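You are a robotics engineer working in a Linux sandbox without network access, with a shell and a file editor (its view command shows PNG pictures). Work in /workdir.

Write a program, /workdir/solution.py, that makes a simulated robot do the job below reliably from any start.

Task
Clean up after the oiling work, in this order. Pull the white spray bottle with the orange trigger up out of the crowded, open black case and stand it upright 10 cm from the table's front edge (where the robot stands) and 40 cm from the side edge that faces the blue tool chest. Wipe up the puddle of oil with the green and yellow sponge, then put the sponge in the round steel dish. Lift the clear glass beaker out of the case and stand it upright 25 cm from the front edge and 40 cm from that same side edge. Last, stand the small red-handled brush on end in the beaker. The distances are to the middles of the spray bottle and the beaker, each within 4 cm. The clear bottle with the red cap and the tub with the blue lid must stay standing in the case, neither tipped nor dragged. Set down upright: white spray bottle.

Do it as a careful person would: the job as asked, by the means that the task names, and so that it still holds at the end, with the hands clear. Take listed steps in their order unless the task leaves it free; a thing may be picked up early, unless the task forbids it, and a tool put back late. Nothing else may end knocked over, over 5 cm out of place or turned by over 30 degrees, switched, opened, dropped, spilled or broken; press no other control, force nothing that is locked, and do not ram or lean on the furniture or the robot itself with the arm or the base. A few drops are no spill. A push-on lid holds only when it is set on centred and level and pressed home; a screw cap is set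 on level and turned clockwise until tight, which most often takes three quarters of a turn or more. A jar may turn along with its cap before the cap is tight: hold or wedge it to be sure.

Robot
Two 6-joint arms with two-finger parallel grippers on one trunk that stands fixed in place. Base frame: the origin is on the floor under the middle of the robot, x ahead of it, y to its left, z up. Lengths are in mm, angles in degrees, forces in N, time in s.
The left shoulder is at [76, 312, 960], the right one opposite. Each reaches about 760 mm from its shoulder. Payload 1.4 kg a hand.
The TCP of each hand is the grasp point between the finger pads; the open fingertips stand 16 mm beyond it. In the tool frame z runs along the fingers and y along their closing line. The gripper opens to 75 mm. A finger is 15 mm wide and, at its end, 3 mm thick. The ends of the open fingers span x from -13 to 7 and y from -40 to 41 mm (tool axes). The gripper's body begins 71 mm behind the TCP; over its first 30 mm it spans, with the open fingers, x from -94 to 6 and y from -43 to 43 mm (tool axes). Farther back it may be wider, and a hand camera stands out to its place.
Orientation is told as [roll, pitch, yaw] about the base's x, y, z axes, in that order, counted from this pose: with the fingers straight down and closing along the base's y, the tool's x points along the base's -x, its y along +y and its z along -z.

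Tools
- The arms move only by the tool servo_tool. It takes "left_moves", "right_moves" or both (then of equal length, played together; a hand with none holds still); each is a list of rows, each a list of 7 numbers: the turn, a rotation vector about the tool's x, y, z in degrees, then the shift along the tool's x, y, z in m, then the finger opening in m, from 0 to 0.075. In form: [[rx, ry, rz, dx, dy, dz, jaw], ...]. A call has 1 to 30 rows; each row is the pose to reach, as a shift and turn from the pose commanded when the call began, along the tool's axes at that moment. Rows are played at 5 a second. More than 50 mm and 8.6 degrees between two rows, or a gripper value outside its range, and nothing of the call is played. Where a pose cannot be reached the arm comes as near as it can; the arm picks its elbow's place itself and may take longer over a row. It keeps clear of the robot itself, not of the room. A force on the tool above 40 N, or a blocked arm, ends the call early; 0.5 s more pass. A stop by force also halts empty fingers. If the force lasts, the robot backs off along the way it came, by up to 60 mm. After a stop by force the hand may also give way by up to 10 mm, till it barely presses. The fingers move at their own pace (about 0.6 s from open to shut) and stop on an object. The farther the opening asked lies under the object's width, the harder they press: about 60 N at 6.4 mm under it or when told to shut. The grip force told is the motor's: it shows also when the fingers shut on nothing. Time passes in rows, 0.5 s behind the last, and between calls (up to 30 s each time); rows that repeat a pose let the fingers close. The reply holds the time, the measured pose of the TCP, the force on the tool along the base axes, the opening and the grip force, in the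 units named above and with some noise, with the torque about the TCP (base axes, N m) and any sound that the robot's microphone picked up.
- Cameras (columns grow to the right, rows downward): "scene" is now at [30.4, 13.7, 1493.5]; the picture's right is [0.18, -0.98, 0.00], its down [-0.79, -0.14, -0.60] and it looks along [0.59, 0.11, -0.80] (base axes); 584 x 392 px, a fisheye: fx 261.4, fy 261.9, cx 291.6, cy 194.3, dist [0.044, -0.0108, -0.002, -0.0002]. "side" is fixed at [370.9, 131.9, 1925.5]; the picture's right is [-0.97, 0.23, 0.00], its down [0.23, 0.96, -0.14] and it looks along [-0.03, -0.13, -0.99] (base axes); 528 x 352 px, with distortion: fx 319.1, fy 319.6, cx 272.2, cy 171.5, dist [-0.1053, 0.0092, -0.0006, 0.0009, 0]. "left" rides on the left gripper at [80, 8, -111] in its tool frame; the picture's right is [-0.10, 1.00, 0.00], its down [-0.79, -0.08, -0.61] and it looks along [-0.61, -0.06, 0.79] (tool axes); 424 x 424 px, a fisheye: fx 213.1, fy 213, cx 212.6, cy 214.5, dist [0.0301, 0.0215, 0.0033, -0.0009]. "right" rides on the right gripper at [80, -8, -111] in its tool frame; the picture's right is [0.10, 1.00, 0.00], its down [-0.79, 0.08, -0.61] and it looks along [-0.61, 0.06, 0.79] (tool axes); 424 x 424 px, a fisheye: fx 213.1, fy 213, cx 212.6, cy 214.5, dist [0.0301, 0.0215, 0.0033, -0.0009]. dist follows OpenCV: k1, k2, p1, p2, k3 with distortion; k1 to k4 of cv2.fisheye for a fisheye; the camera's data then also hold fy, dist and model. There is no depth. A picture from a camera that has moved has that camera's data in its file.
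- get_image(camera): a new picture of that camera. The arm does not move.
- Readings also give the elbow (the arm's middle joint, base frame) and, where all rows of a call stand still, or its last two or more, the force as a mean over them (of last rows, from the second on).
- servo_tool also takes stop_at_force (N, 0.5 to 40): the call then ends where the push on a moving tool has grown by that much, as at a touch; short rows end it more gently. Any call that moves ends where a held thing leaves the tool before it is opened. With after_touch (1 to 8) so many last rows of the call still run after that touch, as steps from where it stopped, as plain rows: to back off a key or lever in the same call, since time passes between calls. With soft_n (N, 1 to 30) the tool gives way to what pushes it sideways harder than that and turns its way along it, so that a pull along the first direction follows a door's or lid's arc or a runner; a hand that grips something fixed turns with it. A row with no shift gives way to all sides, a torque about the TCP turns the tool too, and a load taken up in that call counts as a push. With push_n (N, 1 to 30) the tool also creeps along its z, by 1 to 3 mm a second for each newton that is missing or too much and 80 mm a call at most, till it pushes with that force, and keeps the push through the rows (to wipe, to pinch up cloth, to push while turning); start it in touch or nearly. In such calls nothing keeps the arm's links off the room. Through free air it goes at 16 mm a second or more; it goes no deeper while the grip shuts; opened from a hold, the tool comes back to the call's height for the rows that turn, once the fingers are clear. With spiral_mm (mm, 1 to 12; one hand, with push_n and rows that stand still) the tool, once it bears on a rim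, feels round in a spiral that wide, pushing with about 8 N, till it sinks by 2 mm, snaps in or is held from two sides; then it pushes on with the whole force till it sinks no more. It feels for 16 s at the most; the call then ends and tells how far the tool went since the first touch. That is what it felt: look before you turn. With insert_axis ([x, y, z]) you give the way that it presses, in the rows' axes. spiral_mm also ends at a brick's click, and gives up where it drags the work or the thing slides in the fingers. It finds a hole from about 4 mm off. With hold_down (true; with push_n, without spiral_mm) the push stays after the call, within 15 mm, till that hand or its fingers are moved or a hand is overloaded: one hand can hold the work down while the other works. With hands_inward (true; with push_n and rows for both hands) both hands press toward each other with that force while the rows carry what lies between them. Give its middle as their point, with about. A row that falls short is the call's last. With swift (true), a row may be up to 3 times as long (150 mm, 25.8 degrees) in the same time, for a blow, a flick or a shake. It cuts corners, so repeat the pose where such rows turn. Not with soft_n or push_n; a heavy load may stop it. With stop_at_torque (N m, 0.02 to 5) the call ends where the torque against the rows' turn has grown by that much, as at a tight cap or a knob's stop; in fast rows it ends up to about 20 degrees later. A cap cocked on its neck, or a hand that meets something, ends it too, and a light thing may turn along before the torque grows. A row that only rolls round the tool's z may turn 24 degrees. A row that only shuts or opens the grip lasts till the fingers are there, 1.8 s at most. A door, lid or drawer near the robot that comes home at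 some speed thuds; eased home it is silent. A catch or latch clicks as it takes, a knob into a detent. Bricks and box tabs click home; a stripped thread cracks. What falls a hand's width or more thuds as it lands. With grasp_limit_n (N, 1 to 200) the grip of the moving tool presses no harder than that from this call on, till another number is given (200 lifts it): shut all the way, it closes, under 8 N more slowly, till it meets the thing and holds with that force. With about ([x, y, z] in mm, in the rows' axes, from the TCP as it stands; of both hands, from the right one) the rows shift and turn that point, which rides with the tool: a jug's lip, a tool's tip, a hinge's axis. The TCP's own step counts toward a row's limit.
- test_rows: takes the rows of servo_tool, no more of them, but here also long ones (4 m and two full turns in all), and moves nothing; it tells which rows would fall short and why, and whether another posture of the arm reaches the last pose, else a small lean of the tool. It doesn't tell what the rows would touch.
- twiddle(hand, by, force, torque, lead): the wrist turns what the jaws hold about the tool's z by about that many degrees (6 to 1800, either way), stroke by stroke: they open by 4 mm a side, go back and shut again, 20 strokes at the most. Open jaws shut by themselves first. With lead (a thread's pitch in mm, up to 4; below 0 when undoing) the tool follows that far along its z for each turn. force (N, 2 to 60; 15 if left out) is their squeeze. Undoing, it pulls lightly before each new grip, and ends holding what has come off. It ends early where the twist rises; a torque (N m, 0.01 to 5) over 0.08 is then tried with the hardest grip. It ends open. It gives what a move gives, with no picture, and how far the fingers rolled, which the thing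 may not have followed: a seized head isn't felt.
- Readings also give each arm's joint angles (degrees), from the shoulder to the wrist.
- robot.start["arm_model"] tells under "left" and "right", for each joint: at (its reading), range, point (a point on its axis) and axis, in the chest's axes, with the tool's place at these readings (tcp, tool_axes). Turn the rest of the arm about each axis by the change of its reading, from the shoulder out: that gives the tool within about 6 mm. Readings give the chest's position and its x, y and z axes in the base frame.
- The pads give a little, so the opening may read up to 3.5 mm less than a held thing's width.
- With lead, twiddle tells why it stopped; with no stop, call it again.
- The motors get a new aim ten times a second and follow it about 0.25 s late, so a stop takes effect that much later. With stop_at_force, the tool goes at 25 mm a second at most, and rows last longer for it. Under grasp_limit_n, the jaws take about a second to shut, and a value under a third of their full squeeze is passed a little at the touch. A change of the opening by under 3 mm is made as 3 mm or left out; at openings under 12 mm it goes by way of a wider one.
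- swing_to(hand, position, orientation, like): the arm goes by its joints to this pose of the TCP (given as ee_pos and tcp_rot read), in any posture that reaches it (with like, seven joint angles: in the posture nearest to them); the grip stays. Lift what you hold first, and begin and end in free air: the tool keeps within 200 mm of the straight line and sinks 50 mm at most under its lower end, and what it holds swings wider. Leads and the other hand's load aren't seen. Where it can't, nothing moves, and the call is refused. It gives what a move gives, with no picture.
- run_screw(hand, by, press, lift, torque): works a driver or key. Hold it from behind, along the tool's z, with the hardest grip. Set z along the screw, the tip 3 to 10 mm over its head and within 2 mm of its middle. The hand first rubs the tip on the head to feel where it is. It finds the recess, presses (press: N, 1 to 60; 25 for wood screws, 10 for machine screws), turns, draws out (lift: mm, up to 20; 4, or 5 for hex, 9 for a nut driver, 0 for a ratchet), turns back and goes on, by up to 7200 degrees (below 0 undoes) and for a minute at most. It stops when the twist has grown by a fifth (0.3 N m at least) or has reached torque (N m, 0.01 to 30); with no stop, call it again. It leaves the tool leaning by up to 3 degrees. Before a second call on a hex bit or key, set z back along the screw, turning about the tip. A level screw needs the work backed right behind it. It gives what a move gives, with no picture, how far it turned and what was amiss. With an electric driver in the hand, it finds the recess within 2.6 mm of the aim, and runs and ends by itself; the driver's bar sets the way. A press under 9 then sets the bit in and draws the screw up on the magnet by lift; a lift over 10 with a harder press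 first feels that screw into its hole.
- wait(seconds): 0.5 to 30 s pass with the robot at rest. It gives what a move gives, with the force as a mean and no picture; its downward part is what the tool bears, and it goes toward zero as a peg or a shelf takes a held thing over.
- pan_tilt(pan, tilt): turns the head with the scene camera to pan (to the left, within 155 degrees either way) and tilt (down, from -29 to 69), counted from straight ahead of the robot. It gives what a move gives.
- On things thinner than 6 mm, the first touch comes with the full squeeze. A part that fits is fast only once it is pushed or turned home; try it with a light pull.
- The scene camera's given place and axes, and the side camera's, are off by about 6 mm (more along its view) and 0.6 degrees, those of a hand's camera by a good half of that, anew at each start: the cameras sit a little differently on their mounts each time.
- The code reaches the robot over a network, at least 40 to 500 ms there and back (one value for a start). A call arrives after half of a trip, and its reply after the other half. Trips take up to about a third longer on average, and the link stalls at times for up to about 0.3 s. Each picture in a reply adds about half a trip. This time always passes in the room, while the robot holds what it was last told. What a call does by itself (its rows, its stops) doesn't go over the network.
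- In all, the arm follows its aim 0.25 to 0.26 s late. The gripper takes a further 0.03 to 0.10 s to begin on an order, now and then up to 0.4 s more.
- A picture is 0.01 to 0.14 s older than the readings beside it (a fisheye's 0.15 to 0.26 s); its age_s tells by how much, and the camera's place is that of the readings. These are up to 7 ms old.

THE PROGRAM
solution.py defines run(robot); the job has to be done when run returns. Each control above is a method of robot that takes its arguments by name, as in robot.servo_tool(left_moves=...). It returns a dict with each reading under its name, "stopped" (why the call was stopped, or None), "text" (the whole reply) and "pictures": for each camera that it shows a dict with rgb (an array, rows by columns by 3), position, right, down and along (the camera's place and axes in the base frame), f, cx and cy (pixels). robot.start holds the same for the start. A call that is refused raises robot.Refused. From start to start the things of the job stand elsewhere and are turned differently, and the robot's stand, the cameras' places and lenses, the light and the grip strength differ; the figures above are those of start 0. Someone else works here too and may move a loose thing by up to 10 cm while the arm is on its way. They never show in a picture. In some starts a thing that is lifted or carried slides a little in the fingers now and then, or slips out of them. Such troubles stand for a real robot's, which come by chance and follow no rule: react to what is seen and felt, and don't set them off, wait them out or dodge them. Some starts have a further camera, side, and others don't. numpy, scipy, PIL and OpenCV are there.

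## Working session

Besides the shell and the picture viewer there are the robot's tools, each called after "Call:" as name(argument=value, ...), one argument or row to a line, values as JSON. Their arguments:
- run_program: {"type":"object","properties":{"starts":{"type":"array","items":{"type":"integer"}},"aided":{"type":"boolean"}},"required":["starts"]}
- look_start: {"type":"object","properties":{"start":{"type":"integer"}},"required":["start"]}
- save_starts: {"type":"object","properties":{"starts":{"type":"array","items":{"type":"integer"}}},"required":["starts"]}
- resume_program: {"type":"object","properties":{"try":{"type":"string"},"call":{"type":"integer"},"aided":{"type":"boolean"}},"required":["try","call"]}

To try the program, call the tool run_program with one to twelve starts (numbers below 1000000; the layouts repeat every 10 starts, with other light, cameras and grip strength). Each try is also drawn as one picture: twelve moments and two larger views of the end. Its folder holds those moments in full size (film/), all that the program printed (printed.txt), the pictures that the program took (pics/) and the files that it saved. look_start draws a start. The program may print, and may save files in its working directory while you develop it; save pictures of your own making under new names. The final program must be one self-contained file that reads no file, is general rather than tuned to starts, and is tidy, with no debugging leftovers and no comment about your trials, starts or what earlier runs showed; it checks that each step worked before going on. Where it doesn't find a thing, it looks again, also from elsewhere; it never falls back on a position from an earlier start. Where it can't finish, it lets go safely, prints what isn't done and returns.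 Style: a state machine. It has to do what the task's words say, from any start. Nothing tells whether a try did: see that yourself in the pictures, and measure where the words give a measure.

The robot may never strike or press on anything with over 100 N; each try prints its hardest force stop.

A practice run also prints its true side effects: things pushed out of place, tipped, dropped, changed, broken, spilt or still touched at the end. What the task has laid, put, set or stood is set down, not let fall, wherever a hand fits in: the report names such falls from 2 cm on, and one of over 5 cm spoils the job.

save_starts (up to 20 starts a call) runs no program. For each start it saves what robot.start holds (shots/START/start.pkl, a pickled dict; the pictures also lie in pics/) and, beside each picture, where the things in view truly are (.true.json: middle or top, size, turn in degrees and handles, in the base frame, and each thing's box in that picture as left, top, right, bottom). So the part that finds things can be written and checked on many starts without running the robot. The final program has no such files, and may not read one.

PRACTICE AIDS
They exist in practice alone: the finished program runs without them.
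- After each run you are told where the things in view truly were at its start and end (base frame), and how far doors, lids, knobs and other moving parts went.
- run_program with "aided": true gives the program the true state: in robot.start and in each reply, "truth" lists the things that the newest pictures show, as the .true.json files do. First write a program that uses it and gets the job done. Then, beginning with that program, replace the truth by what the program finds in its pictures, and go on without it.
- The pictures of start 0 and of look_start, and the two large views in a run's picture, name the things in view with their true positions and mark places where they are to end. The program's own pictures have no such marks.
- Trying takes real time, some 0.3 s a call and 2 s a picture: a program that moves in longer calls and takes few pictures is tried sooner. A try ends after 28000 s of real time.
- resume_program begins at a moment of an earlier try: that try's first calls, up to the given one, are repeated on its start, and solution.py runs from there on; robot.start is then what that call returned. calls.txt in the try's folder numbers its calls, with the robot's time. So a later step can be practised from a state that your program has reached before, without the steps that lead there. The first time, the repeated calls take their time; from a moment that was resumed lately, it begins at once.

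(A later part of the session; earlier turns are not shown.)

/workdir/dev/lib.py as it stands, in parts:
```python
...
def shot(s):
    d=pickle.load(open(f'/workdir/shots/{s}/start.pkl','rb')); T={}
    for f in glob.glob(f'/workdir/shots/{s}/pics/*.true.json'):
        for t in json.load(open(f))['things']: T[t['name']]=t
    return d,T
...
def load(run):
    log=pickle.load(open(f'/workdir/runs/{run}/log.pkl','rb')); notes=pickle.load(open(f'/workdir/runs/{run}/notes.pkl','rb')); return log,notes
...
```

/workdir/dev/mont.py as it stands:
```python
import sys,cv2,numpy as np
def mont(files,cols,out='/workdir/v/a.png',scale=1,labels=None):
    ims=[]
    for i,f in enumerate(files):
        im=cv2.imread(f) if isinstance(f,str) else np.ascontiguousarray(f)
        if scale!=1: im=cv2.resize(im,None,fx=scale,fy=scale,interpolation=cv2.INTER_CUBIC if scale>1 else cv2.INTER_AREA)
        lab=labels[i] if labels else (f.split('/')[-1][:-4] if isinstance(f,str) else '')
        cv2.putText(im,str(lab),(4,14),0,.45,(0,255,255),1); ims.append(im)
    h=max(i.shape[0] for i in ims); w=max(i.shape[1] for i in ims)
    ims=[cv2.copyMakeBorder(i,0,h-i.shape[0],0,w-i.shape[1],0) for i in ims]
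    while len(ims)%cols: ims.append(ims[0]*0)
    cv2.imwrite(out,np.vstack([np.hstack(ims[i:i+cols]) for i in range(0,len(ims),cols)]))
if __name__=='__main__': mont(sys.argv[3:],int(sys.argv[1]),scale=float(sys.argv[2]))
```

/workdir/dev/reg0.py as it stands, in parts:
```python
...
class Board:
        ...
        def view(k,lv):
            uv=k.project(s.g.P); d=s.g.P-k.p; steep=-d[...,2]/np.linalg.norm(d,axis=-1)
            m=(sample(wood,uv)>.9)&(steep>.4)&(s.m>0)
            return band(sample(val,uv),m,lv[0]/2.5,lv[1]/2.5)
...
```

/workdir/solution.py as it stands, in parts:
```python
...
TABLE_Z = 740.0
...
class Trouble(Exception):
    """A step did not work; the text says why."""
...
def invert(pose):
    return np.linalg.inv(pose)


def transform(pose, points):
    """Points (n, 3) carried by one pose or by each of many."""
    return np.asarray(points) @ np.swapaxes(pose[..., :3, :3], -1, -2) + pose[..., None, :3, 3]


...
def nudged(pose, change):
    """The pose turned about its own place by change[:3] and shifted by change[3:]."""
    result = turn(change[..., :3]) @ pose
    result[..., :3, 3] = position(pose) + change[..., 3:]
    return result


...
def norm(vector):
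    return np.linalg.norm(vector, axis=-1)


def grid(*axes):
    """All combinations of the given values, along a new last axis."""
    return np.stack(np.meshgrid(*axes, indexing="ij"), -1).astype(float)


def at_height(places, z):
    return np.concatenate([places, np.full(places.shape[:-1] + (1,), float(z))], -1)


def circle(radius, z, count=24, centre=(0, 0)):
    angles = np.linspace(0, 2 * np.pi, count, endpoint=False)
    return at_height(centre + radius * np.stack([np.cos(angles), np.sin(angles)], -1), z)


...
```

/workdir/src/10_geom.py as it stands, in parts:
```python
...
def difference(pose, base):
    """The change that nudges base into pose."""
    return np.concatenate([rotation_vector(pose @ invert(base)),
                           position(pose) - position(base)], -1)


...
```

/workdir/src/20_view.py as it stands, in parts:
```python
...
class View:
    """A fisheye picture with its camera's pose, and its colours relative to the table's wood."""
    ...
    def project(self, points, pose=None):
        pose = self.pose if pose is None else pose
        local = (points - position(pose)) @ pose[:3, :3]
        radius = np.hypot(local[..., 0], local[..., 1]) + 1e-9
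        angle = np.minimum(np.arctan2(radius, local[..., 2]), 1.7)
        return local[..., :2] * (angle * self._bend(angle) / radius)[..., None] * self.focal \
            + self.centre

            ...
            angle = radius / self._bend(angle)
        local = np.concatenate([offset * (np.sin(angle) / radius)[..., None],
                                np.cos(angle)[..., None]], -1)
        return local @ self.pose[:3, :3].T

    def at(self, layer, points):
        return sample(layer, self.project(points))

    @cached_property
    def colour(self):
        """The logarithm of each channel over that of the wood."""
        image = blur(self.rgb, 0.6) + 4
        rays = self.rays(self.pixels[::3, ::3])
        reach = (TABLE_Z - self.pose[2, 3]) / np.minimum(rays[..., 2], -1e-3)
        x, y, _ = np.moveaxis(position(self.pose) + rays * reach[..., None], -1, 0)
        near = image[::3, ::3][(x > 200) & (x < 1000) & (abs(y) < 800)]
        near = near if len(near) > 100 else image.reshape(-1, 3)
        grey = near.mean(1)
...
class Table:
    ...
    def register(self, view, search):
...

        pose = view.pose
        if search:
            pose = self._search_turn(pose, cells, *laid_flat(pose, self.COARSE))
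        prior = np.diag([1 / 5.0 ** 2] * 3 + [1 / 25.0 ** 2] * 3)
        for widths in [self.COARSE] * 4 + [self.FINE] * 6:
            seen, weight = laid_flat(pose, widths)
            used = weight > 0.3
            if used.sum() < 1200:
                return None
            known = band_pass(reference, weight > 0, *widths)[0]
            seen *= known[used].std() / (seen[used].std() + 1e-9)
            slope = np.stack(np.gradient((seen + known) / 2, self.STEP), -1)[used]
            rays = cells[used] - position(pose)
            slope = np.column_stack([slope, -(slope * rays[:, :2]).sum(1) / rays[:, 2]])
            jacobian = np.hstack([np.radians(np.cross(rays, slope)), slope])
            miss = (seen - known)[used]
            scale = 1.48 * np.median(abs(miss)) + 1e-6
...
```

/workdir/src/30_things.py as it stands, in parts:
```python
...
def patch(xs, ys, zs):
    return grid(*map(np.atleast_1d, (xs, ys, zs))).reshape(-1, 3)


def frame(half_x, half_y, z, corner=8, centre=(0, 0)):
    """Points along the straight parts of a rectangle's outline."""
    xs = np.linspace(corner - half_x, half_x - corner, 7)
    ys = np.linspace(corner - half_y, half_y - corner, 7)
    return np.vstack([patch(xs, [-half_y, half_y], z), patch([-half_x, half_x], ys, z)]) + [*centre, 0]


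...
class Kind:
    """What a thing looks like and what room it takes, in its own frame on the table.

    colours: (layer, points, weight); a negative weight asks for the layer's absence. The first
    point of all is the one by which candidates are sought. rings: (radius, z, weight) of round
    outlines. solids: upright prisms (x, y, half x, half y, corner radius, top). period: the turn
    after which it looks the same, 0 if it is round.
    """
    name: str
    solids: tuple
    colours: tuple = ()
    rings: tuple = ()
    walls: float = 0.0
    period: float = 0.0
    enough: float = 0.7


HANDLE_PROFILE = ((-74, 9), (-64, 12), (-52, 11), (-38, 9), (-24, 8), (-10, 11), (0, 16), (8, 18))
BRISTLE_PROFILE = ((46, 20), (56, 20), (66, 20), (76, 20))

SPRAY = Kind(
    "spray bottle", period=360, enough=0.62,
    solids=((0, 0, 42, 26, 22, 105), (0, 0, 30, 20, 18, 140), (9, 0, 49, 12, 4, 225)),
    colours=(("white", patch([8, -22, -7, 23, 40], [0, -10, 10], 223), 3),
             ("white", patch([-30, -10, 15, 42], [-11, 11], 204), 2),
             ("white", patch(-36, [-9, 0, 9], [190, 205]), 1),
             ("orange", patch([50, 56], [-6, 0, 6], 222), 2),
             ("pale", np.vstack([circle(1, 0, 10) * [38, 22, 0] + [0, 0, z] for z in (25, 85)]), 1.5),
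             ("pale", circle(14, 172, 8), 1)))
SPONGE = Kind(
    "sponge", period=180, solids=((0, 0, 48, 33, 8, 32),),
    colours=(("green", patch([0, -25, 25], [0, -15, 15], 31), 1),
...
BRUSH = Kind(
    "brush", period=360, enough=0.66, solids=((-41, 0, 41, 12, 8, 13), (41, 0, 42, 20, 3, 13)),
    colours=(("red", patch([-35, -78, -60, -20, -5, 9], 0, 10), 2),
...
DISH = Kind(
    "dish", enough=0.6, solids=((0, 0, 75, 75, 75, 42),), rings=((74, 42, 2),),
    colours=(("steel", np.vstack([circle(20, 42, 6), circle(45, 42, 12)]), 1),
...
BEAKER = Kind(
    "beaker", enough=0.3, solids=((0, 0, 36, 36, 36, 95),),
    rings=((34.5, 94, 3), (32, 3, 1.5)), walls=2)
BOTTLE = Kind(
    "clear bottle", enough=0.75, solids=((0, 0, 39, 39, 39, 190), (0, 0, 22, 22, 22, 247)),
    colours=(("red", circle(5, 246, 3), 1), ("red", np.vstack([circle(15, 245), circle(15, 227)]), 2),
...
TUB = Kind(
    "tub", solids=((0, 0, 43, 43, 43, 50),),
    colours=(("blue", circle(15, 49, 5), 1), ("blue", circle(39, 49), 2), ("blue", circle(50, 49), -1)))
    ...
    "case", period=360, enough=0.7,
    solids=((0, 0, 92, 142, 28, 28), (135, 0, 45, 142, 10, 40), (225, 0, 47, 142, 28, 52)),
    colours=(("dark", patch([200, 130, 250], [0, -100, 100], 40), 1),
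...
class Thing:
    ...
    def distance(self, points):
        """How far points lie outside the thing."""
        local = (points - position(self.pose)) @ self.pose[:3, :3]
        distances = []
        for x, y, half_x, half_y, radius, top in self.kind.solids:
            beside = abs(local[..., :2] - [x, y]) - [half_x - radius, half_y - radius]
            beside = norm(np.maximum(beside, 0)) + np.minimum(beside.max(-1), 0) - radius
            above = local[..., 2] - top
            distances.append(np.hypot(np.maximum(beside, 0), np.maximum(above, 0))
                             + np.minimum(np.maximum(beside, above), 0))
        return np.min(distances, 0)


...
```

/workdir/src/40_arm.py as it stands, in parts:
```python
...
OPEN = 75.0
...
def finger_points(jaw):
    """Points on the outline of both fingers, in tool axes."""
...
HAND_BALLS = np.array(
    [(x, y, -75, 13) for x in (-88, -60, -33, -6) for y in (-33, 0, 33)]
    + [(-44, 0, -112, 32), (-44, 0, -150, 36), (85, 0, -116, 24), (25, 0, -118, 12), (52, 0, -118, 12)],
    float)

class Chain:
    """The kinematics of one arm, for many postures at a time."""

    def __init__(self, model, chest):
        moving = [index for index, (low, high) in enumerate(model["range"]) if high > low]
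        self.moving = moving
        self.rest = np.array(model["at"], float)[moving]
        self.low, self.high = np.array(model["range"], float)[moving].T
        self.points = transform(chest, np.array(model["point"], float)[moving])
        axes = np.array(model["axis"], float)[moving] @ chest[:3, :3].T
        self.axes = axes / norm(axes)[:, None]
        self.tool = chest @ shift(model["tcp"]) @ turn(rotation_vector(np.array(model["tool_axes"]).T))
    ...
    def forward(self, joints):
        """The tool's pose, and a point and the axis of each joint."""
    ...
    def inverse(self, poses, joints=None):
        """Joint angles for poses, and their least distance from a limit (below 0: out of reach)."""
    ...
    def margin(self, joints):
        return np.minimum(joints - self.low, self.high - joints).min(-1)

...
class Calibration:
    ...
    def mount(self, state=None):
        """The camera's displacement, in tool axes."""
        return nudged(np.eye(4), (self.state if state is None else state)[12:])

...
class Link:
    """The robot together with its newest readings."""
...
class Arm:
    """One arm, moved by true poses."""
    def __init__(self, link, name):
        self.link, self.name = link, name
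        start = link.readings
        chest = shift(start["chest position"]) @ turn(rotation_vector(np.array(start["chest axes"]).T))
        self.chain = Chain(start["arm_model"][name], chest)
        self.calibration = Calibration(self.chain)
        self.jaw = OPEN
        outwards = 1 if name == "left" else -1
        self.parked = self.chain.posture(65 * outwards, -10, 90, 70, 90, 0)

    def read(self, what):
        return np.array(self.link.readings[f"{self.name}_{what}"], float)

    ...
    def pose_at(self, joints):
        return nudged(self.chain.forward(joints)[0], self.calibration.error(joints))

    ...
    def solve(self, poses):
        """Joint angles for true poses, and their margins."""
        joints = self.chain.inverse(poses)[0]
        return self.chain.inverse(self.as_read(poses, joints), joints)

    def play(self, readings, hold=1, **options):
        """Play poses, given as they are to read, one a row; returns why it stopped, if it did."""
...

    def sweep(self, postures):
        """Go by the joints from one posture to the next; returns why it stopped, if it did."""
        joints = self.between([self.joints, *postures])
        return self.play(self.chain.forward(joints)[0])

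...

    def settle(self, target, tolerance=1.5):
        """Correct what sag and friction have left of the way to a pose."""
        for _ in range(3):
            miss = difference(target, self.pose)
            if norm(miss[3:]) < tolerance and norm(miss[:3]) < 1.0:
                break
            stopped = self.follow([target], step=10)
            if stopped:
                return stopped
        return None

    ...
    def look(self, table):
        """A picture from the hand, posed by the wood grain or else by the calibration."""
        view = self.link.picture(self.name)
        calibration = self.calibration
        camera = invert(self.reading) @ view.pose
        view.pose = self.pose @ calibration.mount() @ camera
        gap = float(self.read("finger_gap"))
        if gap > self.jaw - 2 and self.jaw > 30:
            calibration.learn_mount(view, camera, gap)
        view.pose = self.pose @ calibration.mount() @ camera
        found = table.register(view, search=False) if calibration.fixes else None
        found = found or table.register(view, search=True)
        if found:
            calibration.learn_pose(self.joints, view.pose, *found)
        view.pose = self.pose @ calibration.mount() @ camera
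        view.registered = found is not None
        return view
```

```bash
cd /workdir && ls runs/006_start8/pics && python3 dev/mont.py 4 1 $(ls runs/006_start8/pics/*.png | sed -n '5,16p') && cat runs/006_start8/debug.txt
```

```text
000_left.json
000_left.png
000_right.json
000_right.png
000_scene.json
000_scene.png
000_side.json
000_side.png
008_scene.json
008_scene.png
009_scene.json
009_scene.png
015_right.json
015_right.png
018_right.json
018_right.png
022_right.json
022_right.png
028_right.json
028_right.png
033_left.json
033_left.png
038_left.json
038_left.png
042_left.json
042_left.png
046_left.json
046_left.png
051_left.json
051_left.png
057_left.json
057_left.png
062_left.json
062_left.png
3 left [-65.2 -10.   90.3  69.9  89.   -0.4]
5 right [-65.9  -9.9  90.8  69.2  89.   -0.1]
7 corner [ 289.2 -347.6  740. ] -0.705111683423354
12 right None e0 [ 0.  -0.6  0.5 -4.4  3.8  4. ] e1 [-0.1  0.5 -0.1  1.1 -0.9 -3.3] jump [ 0.9  0.9  2.4 -6.1 10.6 -4.8] True [85.4  0.3 38.1]
15 right None e0 [ 0.3 -1.2 -0.3  3.3 -0.4  9.3] e1 [ 0.  -0.4 -0.3 -0.4 -0.8  0.3] jump [-0.1  0.1 -0.2 -0.9 -3.9  3.1] True [83.8  0.9 26.7]
15 unreachable 330 120 900 -22.54520907317438
18 right None e0 [-0.1  0.4  0.2 -2.3  0.5  0.8] e1 [-0.1  0.   0.  -1.2  0.6  0.1] jump [-0.7 -1.  -0.6  7.5  1.2 -1.1] True [85.9  3.2  5.8]
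23 right None e0 [ -0.    1.3   0.8   1.7   0.2 -13. ] e1 [ 0.2 -0.3 -0.2  0.2 -0.2  1.6] jump [0.1 0.  0.2 0.7 0.5 0.1] True [87.   0.5 39.5]
27 left None e0 [ 0.3  0.1  0.1  0.5  1.9 -2.4] e1 [ 0.2 -0.1  0.1  0.3  0.4  0.4] jump [ 3.2 -0.6 -2.4 -5.  17.1  9.1] True [82.3  0.4 78.6]
31 left None e0 [-0.1 -0.4 -0.1 -2.2  0.9 -1.2] e1 [-0.2  0.2  0.4  0.5 -0.   0.7] jump [ 0.2  0.1 -0.  -0.2 -1.4 -0.1] True [84.3  0.3 68.9]
34 left None e0 [ 0.4  0.5  0.2  3.9  0.8 -4.4] e1 [ 0.4 -0.   0.1 -0.6  0.5 -0. ] jump [ 0.   0.3  0.1  2.   1.5 -0.8] True [75.4  1.  37.8]
37 left None e0 [-0.5  0.8 -0.8 -3.1 -1.3 -2.2] e1 [-0.   0.  -0.  -0.8  0.1  0. ] jump [-0.   0.1 -0.  -0.2 -0.9 -0.4] True [84.3  0.4 73. ]
37 unreachable 230 500 1050 -46.730179893613396
41 left None e0 [ 0.  -1.1  1.   1.9  3.3 11.9] e1 [ 0.1 -0.1 -0.   0.5 -0.7 -0.7] jump [ 0.   0.1 -0.  -0.4 -0.3 -1.4] True [86.3  0.2 42.1]
41 unreachable 230 500 1050 -52.06131236257892
46 left None e0 [-0.7  0.5 -1.1  4.9 -1.  -3.1] e1 [-0.1 -0.1  0.1 -0.3 -0.4  1.4] jump [ 0.  -0.1 -0.  -1.  -1.1  0. ] True [82.1  0.2 73.8]
50 left None e0 [-0.  -0.2 -0.1  2.1  0.5  3.8] e1 [ 0.3 -0.2 -0.1 -0.6  0.8 -0.3] jump [-0.1  0.1  0.1 -1.6 -0.1 -2.9] True [81.5  0.4 16.5]
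50 [ 0.4  0.4  0.6 -0.4  1.8 -2.7  0.3 -0.6 -0.4 -2.1 11.2 11.  -0.2 -0.3  0.   1.3  2.8  0.3] [-1.   1.2 -0.4  0.6 -1.8 -3.8 -0.3 -0.5 -0.8 -2.8 11.9  2.8 -0.1 -0.  -0.  -3.4  0.7  3. ]
```

View /workdir/v/a.png

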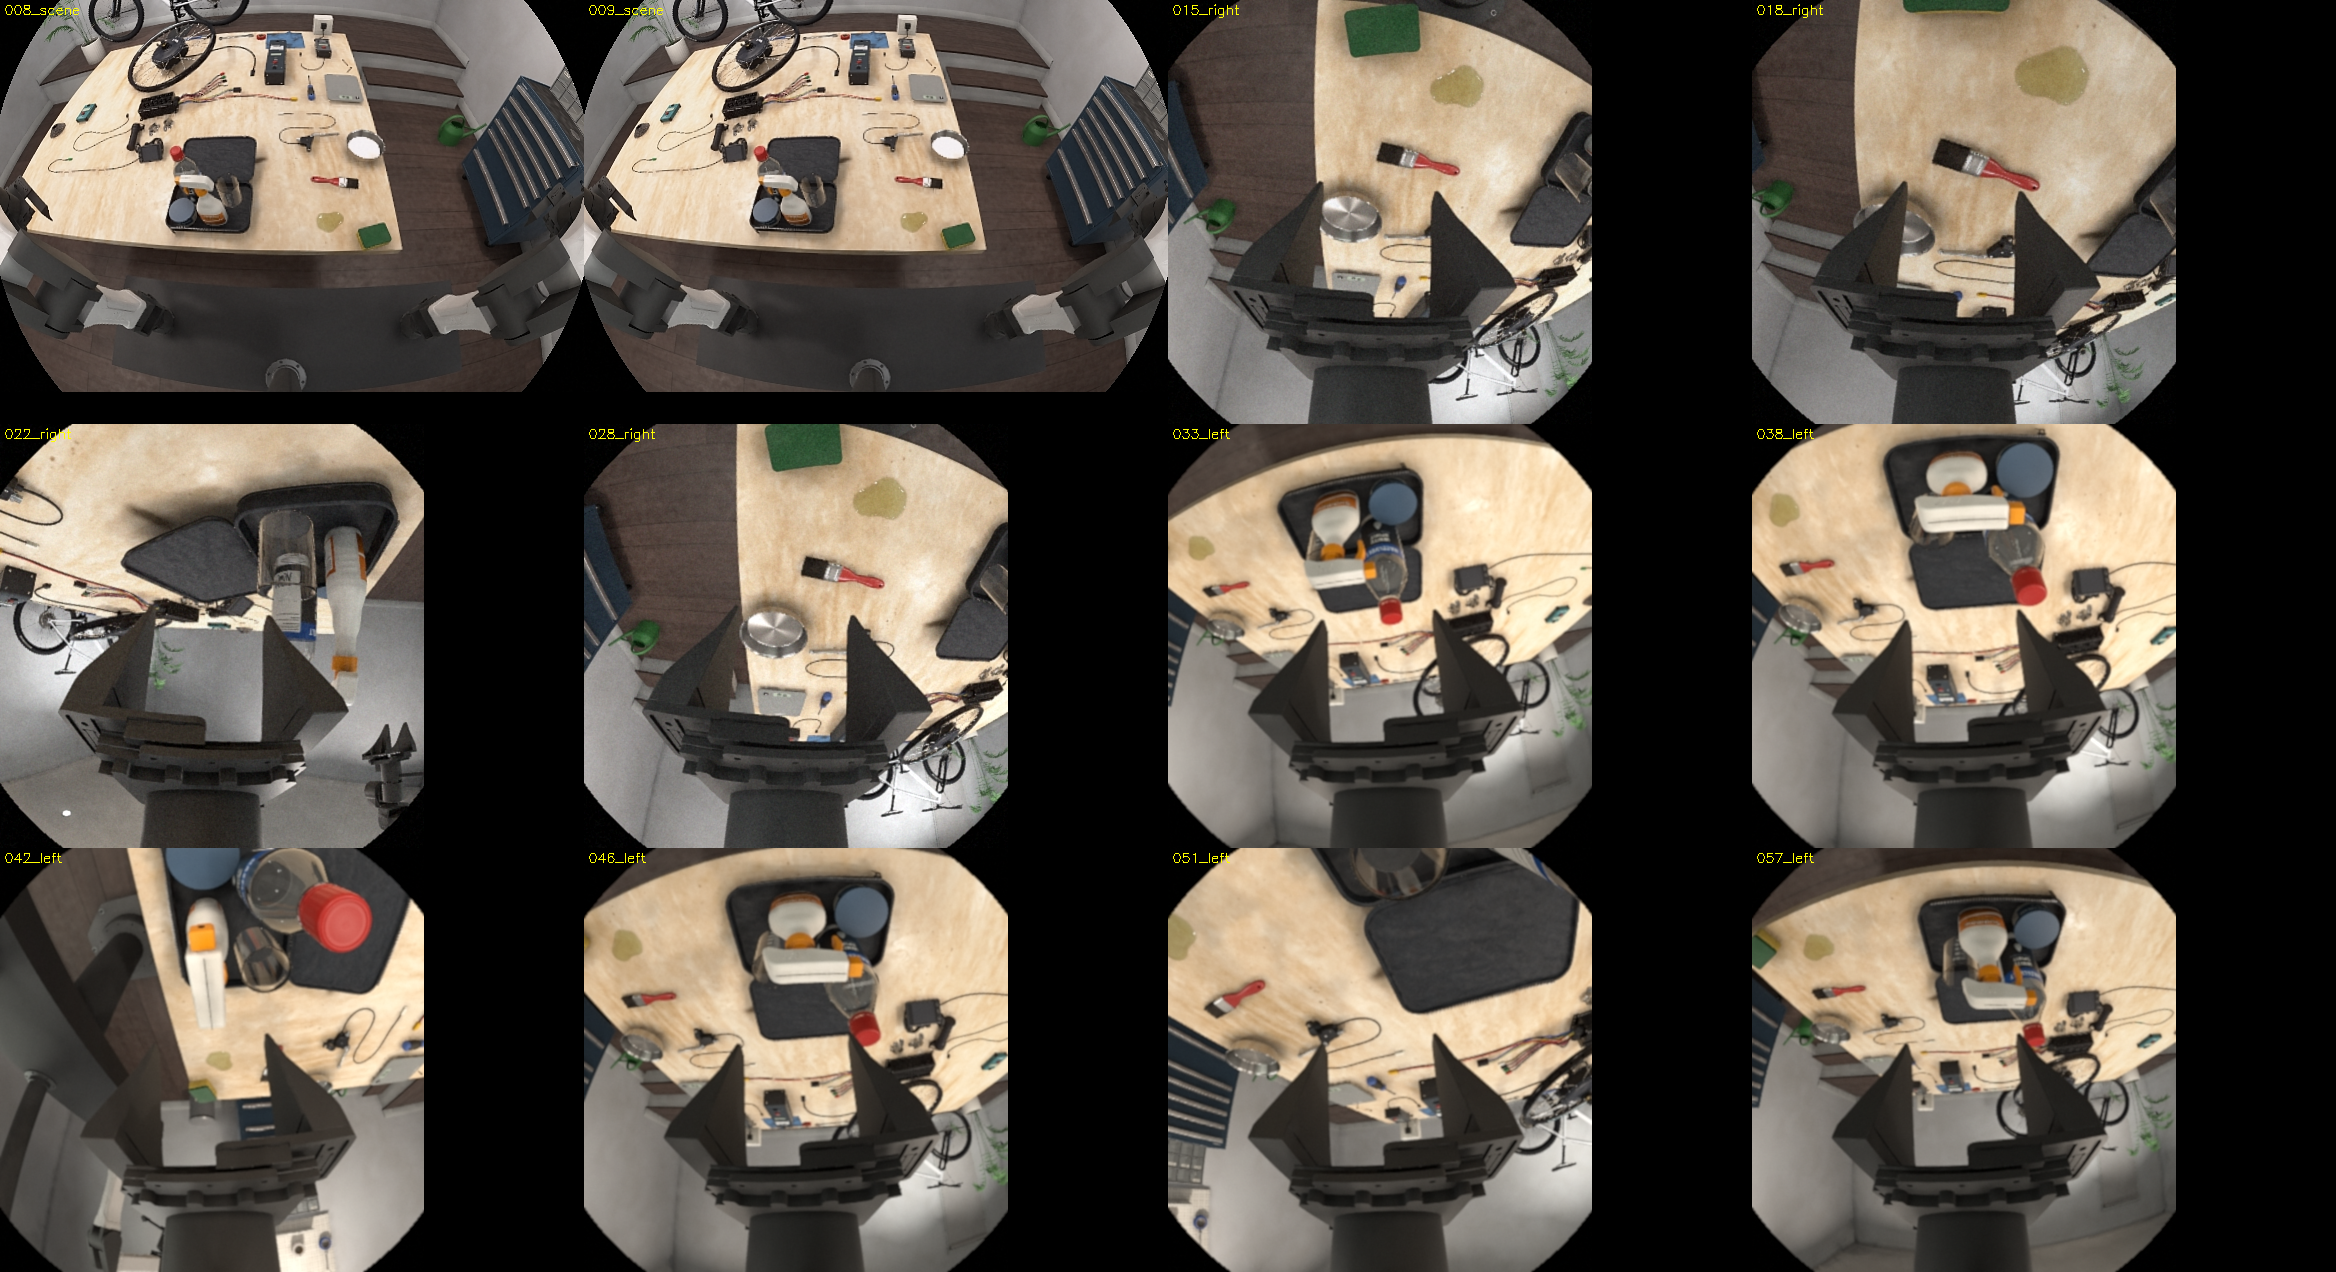

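```bash
cd /workdir/dev && cat > t_a.py <<'EOF'
from lib import *
d,T=shot(0)
class R: start=d
l=Link(R); a=Arm(l,'right'); c=a.chain
print(c.low,c.high,c.rest); print(c.points,c.axes); print(c.tool)
rng=np.random.default_rng(0)
q=rng.uniform([-40,0,30,-60,15,-110],[40,80,140,80,165,110],(3000,6)); P=c.forward(q)[0]
t=time.time(); j,m=c.inverse(P); print(time.time()-t,(m>0).mean(),(abs(j-q).max(1)<1).mean())
t=time.time(); c.forward(q); print(time.time()-t); t=time.time(); difference(P,P[::-1]); print(time.time()-t)
print(a.pose_at(a.parked))
log,notes=load('006_start8')
print(log[20][2]['text']); print(log[20][2].keys())
EOF
python3 t_a.py; cat ../runs/006_start8/printed.txt | head
```

```text
[-148.  -88.   20.  -88.    2. -118.] [173. 118. 175.  88. 178. 118.] [ 0.3 26.8 93.3 59.9 90.5 -0.2]
[[  60.1 -299.9  919. ]
 [  80.1 -299.8  959.9]
 [ 199.2 -299.2 1195.5]
 [ 441.2 -298.  1124.5]
 [ 480.7 -297.9 1050.5]
 [ 441.2 -298.3 1015.2]] [[ 0.  0.  1.]
 [-0.  1.  0.]
 [-0.  1.  0.]
 [-0.  1.  0.]
 [-1. -0.  0.]
 [-0. -0. -1.]]
[[  -1.    -0.    -0.   397.1]
 [  -0.     1.    -0.  -299.7]
 [   0.    -0.    -1.   884.3]
 [   0.     0.     0.     1. ]]
0.40549373626708984 0.9966666666666667 0.9966666666666667
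0.009992837905883789
0.004912853240966797
[[  -0.4    0.9    0.2  181.4]
 [   0.8    0.4   -0.5 -560.1]
 [  -0.5   -0.    -0.9 1091.5]
 [   0.     0.     0.     1. ]]
t: 30.8
left_ee_pos: [182.2, 559.4, 1089.5]
left_tcp_rot: [-0.8, -29.8, 64.9]
left_ft_force: [0.4, 0.1, 0.6]
left_moment: [-0.03, 0.0, -0.03]
left_finger_gap: 75.1
left_finger_force: 0.0
left_joint angles: [-65.3, -10.0, 0.0, 90.4, 69.9, 89.0, -0.3]
left_elbow: [49.0, 275.9, 1219.9]
right_ee_pos: [449.4, -257.5, 1004.3]
right_tcp_rot: [-0.7, -11.3, -2.2]
right_ft_force: [3.9, 1.3, -0.2]
right_moment: [0.01, 0.0, 0.04]
right_finger_gap: 75.1
right_finger_force: 0.1
right_joint angles: [6.3, 27.5, 0.0, 63.8, 77.6, 92.3, 8.3]
right_elbow: [201.1, -284.0, 1194.0]
right joints allow a turn about the tool's z of: [110.0, -130.0]
chest position: [-0.0, 0.1, 960.1]
chest axes: [[1.0, 0.0, 0.0], [0.0, 1.0, 0.0], [0.0, 0.0, 1.0]]
head pan, tilt: [0.1, 58.0]
dict_keys(['stopped', 'text', 't', 'left_ee_pos', 'left_tcp_rot', 'left_ft_force', 'left_moment', 'left_finger_gap', 'left_finger_force', 'left_joint angles', 'left_elbow', 'right_ee_pos', 'right_tcp_rot', 'right_ft_force', 'right_moment', 'right_finger_gap', 'right_finger_force', 'right_joint angles', 'right_elbow', "right joints allow a turn about the tool's z of", 'chest position', 'chest axes', 'head pan, tilt', 'truth', 'pictures'])
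```

```bash
cd /workdir && python3 - <<'EOF'
import re
p='src/40_arm.py'; s=open(p).read()
a=s.index('    def sweep(self, postures):'); b=s.index('    def settle(self')
s=s[:a]+'''    def sweep(self, postures, step=36.0, **options):
        """Go through a close series of postures; returns why it stopped, if it did."""
        poses = self.chain.forward(postures)[0]
        changes = difference(poses[1:], poses[:-1])
        rows = np.maximum(norm(changes[:, 3:]), 5.5 * norm(changes[:, :3])) / step + 1e-6
        rows = np.concatenate([[0], rows.cumsum()])
        marks = np.linspace(0, rows[-1], int(rows[-1]) + 2)
        marks = np.sort(np.concatenate([marks[1:], (marks[[0, -2]] + marks[[1, -1]]) / 2]))
        joints = np.stack([np.interp(marks, rows, angles) for angles in postures.T], 1)
        return self.play(self.chain.forward(joints)[0], **options)

'''+s[b:]
s=s.replace('''        view.pose = self.pose @ calibration.mount() @ camera
        found = table''','''        view.pose = self.pose @ calibration.mount() @ camera
        fingers = finger_points(gap)
        for part in (fingers[fingers[:, 1] < 0], fingers[fingers[:, 1] > 0], PALM):
            view.hide(transform(self.pose, part))
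        if self.load and not self.load.kind.walls:
            view.hide(transform(self.pose, self.load.points))
        found = table''')
s=s.replace('''        view.registered = found is not None
''','''        view.registered = found is not None
        keep('view', pose=view.pose, open=view.open > 0, tool=self.pose, load=self.load and self.load.kind.name) #DEV
        note(self.name, 'look', view.registered, np.array(getattr(view, 'match', [0, 0, 0])) * [100, 10, .001], 'jump', difference(self.pose, _before)) #DEV
''').replace('''        calibration = self.calibration
''','''        calibration = self.calibration
        _before = self.pose #DEV
''')
s=s.replace('''        self.jaw = OPEN
''','''        self.jaw = OPEN
        self.load = None
''')
s=s.replace('''    float)


class Chain:''','''    float)
PALM = patch([-100, -45, 6], [-50, -25, 0, 25, 50], [-62, -110])


@dataclass(frozen=True, eq=False)
class Load:
    """A thing in a hand; grip is the tool's pose in the thing's frame."""
    kind: Kind
    grip: np.ndarray

    @property
    def points(self):
        return transform(invert(self.grip), self.kind.hull)


class Chain:''')
open(p,'w').write(s)

p='src/20_view.py'; s=open(p).read()
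s=s.replace('''    @cached_property
    def colour(self):''','''    def hide(self, points):
        """Leave out what a body with these points covers; to be called before layers are read."""
        outline = cv2.convexHull(self.project(points).round().astype(np.int32))
        cv2.fillConvexPoly(self.open, outline, 0)
        cv2.polylines(self.open, [outline], True, 0, 4)

    @cached_property
    def colour(self):''')
s=s.replace("used.sum()\n        return (pose","used.sum() #DEV\n        return (pose")
open(p,'w').write(s)

p='src/30_things.py'; s=open(p).read()
s=s.replace('''    enough: float = 0.7

''','''    enough: float = 0.7

    @cached_property
    def hull(self):
        """Points on its surface."""
        points = []
        for x, y, half_x, half_y, radius, bottom, top in self.solids:
            for z in np.linspace(bottom, top, 2 + (top - bottom) // 45):
                ring = circle(radius, z, 12)
                points.append(ring + [x, y, 0]
                              + np.sign(ring.round(3)) * [half_x - radius, half_y - radius, 0])
        return np.vstack(points)

''',1)
s=s.replace('(x, y, half x, half y, corner radius, top). period: the turn\n    after','(x, y, half x, half y, corner radius, bottom, top). period:\n    the turn after')
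s=s.replace('solids=((0, 0, 42, 26, 22, 105), (0, 0, 30, 20, 18, 140), (9, 0, 49, 12, 4, 225))','solids=((0, 0, 42, 26, 22, 0, 105), (0, 0, 30, 20, 18, 105, 150), (9, 0, 49, 12, 4, 150, 225))')
s=s.replace('(0, 0, 48, 33, 8, 32)','(0, 0, 48, 33, 8, 0, 32)').replace('((-41, 0, 41, 12, 8, 13), (41, 0, 42, 20, 3, 13))','((-41, 0, 41, 12, 8, 0, 13), (41, 0, 42, 20, 3, 0, 13))')
s=s.replace('(0, 0, 75, 75, 75, 42)','(0, 0, 75, 75, 75, 0, 42)').replace('(0, 0, 36, 36, 36, 95)','(0, 0, 36, 36, 36, 0, 95)')
s=s.replace('((0, 0, 39, 39, 39, 190), (0, 0, 22, 22, 22, 247))','((0, 0, 39, 39, 39, 0, 190), (0, 0, 22, 22, 22, 190, 247))').replace('(0, 0, 43, 43, 43, 50)','(0, 0, 43, 43, 43, 0, 50)')
s=s.replace('((0, 0, 92, 142, 28, 28), (135, 0, 45, 142, 10, 40), (225, 0, 47, 142, 28, 52))','((0, 0, 92, 142, 28, 0, 28), (135, 0, 45, 142, 10, 0, 40), (225, 0, 47, 142, 28, 0, 52))')
s=s.replace('for x, y, half_x, half_y, radius, top in self.kind.solids','for x, y, half_x, half_y, radius, bottom, top in self.kind.solids').replace('above = local[..., 2] - top','above = np.maximum(local[..., 2] - top, bottom - local[..., 2])')
open(p,'w').write(s)
EOF
cat > src/50_plan.py <<'EOF'
# ------------------------------------------------------------------ planning

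SHOULDERS = np.array([[60.0, 300.0, 940.0], [60.0, -300.0, 940.0]])
CLUTTER = 22.0


def shortfall(value, wanted):
    """0 from the wanted value on, growing to 1 at zero."""
    return np.maximum(1 - value / wanted, 0) ** 2


class Planner:
    """Rates poses of one arm and finds its ways between the things and the other arm."""

    def __init__(self, arm, other, things, jaw=None, load=None):
        self.arm, self.things, self.load = arm, things, load
        self.other = np.vstack([other.chain.balls(other.joints), self._hand(other.pose, other.jaw)])
        self.jaw = arm.jaw if jaw is None else jaw

    @staticmethod
    def _hand(poses, jaw):
        balls = np.vstack([at_height(finger_points(jaw), 0), HAND_BALLS])
        centres = transform(poses, balls[:, :3])
        return np.concatenate([centres, np.broadcast_to(balls[:, 3:], centres[..., :1].shape)], -1)

    def clearance(self, joints, working=False):
        """The room round the arm; working fingers and their load may come down to the table."""
        poses = self.arm.pose_at(joints)
        hand = self._hand(poses, self.jaw)
        if self.load:
            hand = np.concatenate([hand, at_height(transform(poses, self.load.points), 0)], -2)
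        balls = np.concatenate([hand, self.arm.chain.balls(joints)], -2)
        centres, radii = balls[..., :3], balls[..., 3]
        height = centres[..., 2] - radii - TABLE_Z
        gaps = [np.where(radii > 0, height - 10, np.inf) if working else height - CLUTTER]
        gaps += [thing.distance(centres) - radii for thing in self.things]
        gaps += [norm(centres - ball[:3]) - ball[3] - radii - 20 for ball in self.other[::4]]
        gaps.append(norm(centres[..., :2]) - radii - 150)
        gaps = [np.min(gaps, (0, -1))]
        gaps += [(norm(hand[..., :3] - shoulder) - hand[..., 3] - 105).min(-1) for shoulder in SHOULDERS]
        return np.min(gaps, 0)

    def rate(self, poses, room=30.0, working=True):
        """How awkward each pose is; infinite where it is out of reach or touches something."""
        joints, margins = self.arm.solve(poses)
        costs = np.full(margins.shape, np.inf)
        reached = margins > 2.5
        gaps = self.clearance(joints[reached], working)
        costs[reached] = np.where(gaps > room / 7, 2 * shortfall(gaps, room)
                                  + shortfall(margins[reached], 18), np.inf)
        return costs

    def _bent_way(self, postures_of, spread, length):
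        """The postures of the direct way, bent by a few sine waves until it is clear."""
        parts = np.linspace(0, 1, int(np.clip(length / 18, 6, 40)))[:, None]
        waves = np.sin(np.pi * parts * [1, 2, 3]) / [1, 2, 3]
        random = np.random.default_rng(0)
        bends = np.zeros((1, 3, len(spread)))
        for attempt in range(9):
            joints, margins = postures_of(parts, waves @ bends)
            gaps = self.clearance(joints)
            wanted = np.minimum(30, np.minimum(gaps[0, 0] + length * parts / 3,
                                               gaps[0, -1] + length * (1 - parts) / 3))[:, 0]
            lack = np.maximum(wanted - gaps, 0) + 3 * np.maximum(1 - margins[:, :1].clip(max=1) - 1 + 1 - margins, 0)
            costs = (lack ** 2).mean(1) + 2 * ((bends / spread) ** 2).sum((1, 2))
            best = costs.argmin()
            if lack[best].max() < 4 + attempt:
                break
            bends = bends[best] + spread * 0.8 ** attempt * random.normal(size=(40, 3, len(spread))) \
                * np.linspace(0, 1, 40)[:, None, None]
        note('way', attempt, 'len', round(length), 'lack', lack[best].max().round(1), 'gap', gaps[best].min().round(1), 'margin', margins[best].min().round(1)) #DEV
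        if (gaps[best] < np.minimum(wanted - 5, 8)).any() or margins[best, 1:].min() < -1:
            raise Trouble(f"the {self.arm.name} arm has no clear way")
        return joints[best]

    def way_to_posture(self, goal):
        """A way by the joints."""
        start, chain = self.arm.joints, self.arm.chain

        def postures_of(parts, bends):
            joints = start + parts * (goal - start) + bends
            return joints, chain.margin(joints)

        poses = chain.forward(np.linspace(start, goal, 8))[0]
        length = norm(np.diff(transform(poses, HAND_BALLS[:, :3]), axis=0)).sum(0).max()
        return self._bent_way(postures_of, np.array([14.0, 14, 14, 14, 10, 14]), length)

    def level_way(self, goal):
        """A way on which the load stays upright and low."""
        start = self.arm.pose
        change = difference(goal, start)

        def postures_of(parts, bends):
            changes = parts * change + bends @ np.eye(6)[2:]
            return self.arm.solve(nudged(start, changes))

        length = norm(change[3:]) + 2 * norm(change[:3])
        return self._bent_way(postures_of, np.array([12.0, 40, 40, 12]), length)
EOF
cat > build.sh <<'EOF'
#!/bin/bash
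# build.sh final: the clean program; build.sh <extra files>: with dev lines and the extras
cd /workdir
if [ "$1" = final ]; then for f in src/*.py; do grep -v '#DEV' $f | sed -e :a -e '/^\n*$/{$d;N;ba' -e '}'; printf '\n\n'; done | sed -e :a -e '/^\n*$/{$d;N;ba' -e '}' > solution.py
else cat src/*.py "$@" > solution.py; fi
python3 -m py_compile solution.py && wc -l solution.py
EOF
cat >> dev/lib.py <<'EOF'
def note(*a): pass
def keep(*a,**k): pass
EOF
cat > dev/t_tub.py <<'EOF'
from lib import *
out=[]
for s in range(40):
    d,T=shot(s); v=View(d['pictures']['scene']); t=T.get('grease lid')
    if not t: continue
    # nearest bluish blob
    P=np.array(t['centre'])+grid(np.arange(-30,31,6),np.arange(-30,31,6),[4]).reshape(-1,3)
    c=v.at(v.colour,P); b=c[:,2]-c[:,0]; k=np.argsort(-b)[:25]; c=np.median(c[k],0)
    out.append([s,c.mean(),c[0]-c[1],c[2]-c[1]])
np.set_printoptions(precision=2)
print(np.array(out).T)
EOF
cd dev; python3 t_tub.py
```

```text
[[ 0.    1.    2.    3.    4.    5.    6.    7.    8.    9.   10.   11.   12.   13.   14.   15.   16.   17.   18.   19.   20.   21.   22.   23.   24.   25.   26.   27.   28.   29.   30.   31.
  32.   33.   34.   35.   36.   37.   38.   39.  ]
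 [-0.58 -0.67 -0.64 -0.66 -0.69 -0.6  -0.6  -0.61 -0.63 -0.53 -0.56 -0.6  -0.69 -0.72 -0.71 -0.65 -0.82 -0.68 -0.66 -0.5  -0.6  -0.74 -0.7  -0.58 -0.62 -0.56 -0.69 -0.63 -0.58 -0.55 -0.54 -1.1
  -0.65 -0.65 -0.61 -0.67 -0.71 -0.7  -0.66 -0.45]
 [-0.22 -0.19 -0.18 -0.19 -0.2  -0.14 -0.2  -0.21 -0.16 -0.19 -0.18 -0.17 -0.18 -0.19 -0.2  -0.17 -0.27 -0.23 -0.22 -0.17 -0.17 -0.22 -0.19 -0.21 -0.17 -0.19 -0.25 -0.21 -0.2  -0.17 -0.17 -0.18
  -0.22 -0.2  -0.2  -0.21 -0.21 -0.18 -0.22 -0.22]
 [ 0.26  0.27  0.25  0.26  0.26  0.22  0.26  0.26  0.25  0.25  0.25  0.25  0.27  0.26  0.24  0.25  0.27  0.24  0.26  0.19  0.22  0.28  0.24  0.2   0.26  0.26  0.28  0.29  0.27  0.21  0.24  0.26
   0.24  0.26  0.27  0.22  0.26  0.26  0.24  0.24]]
```

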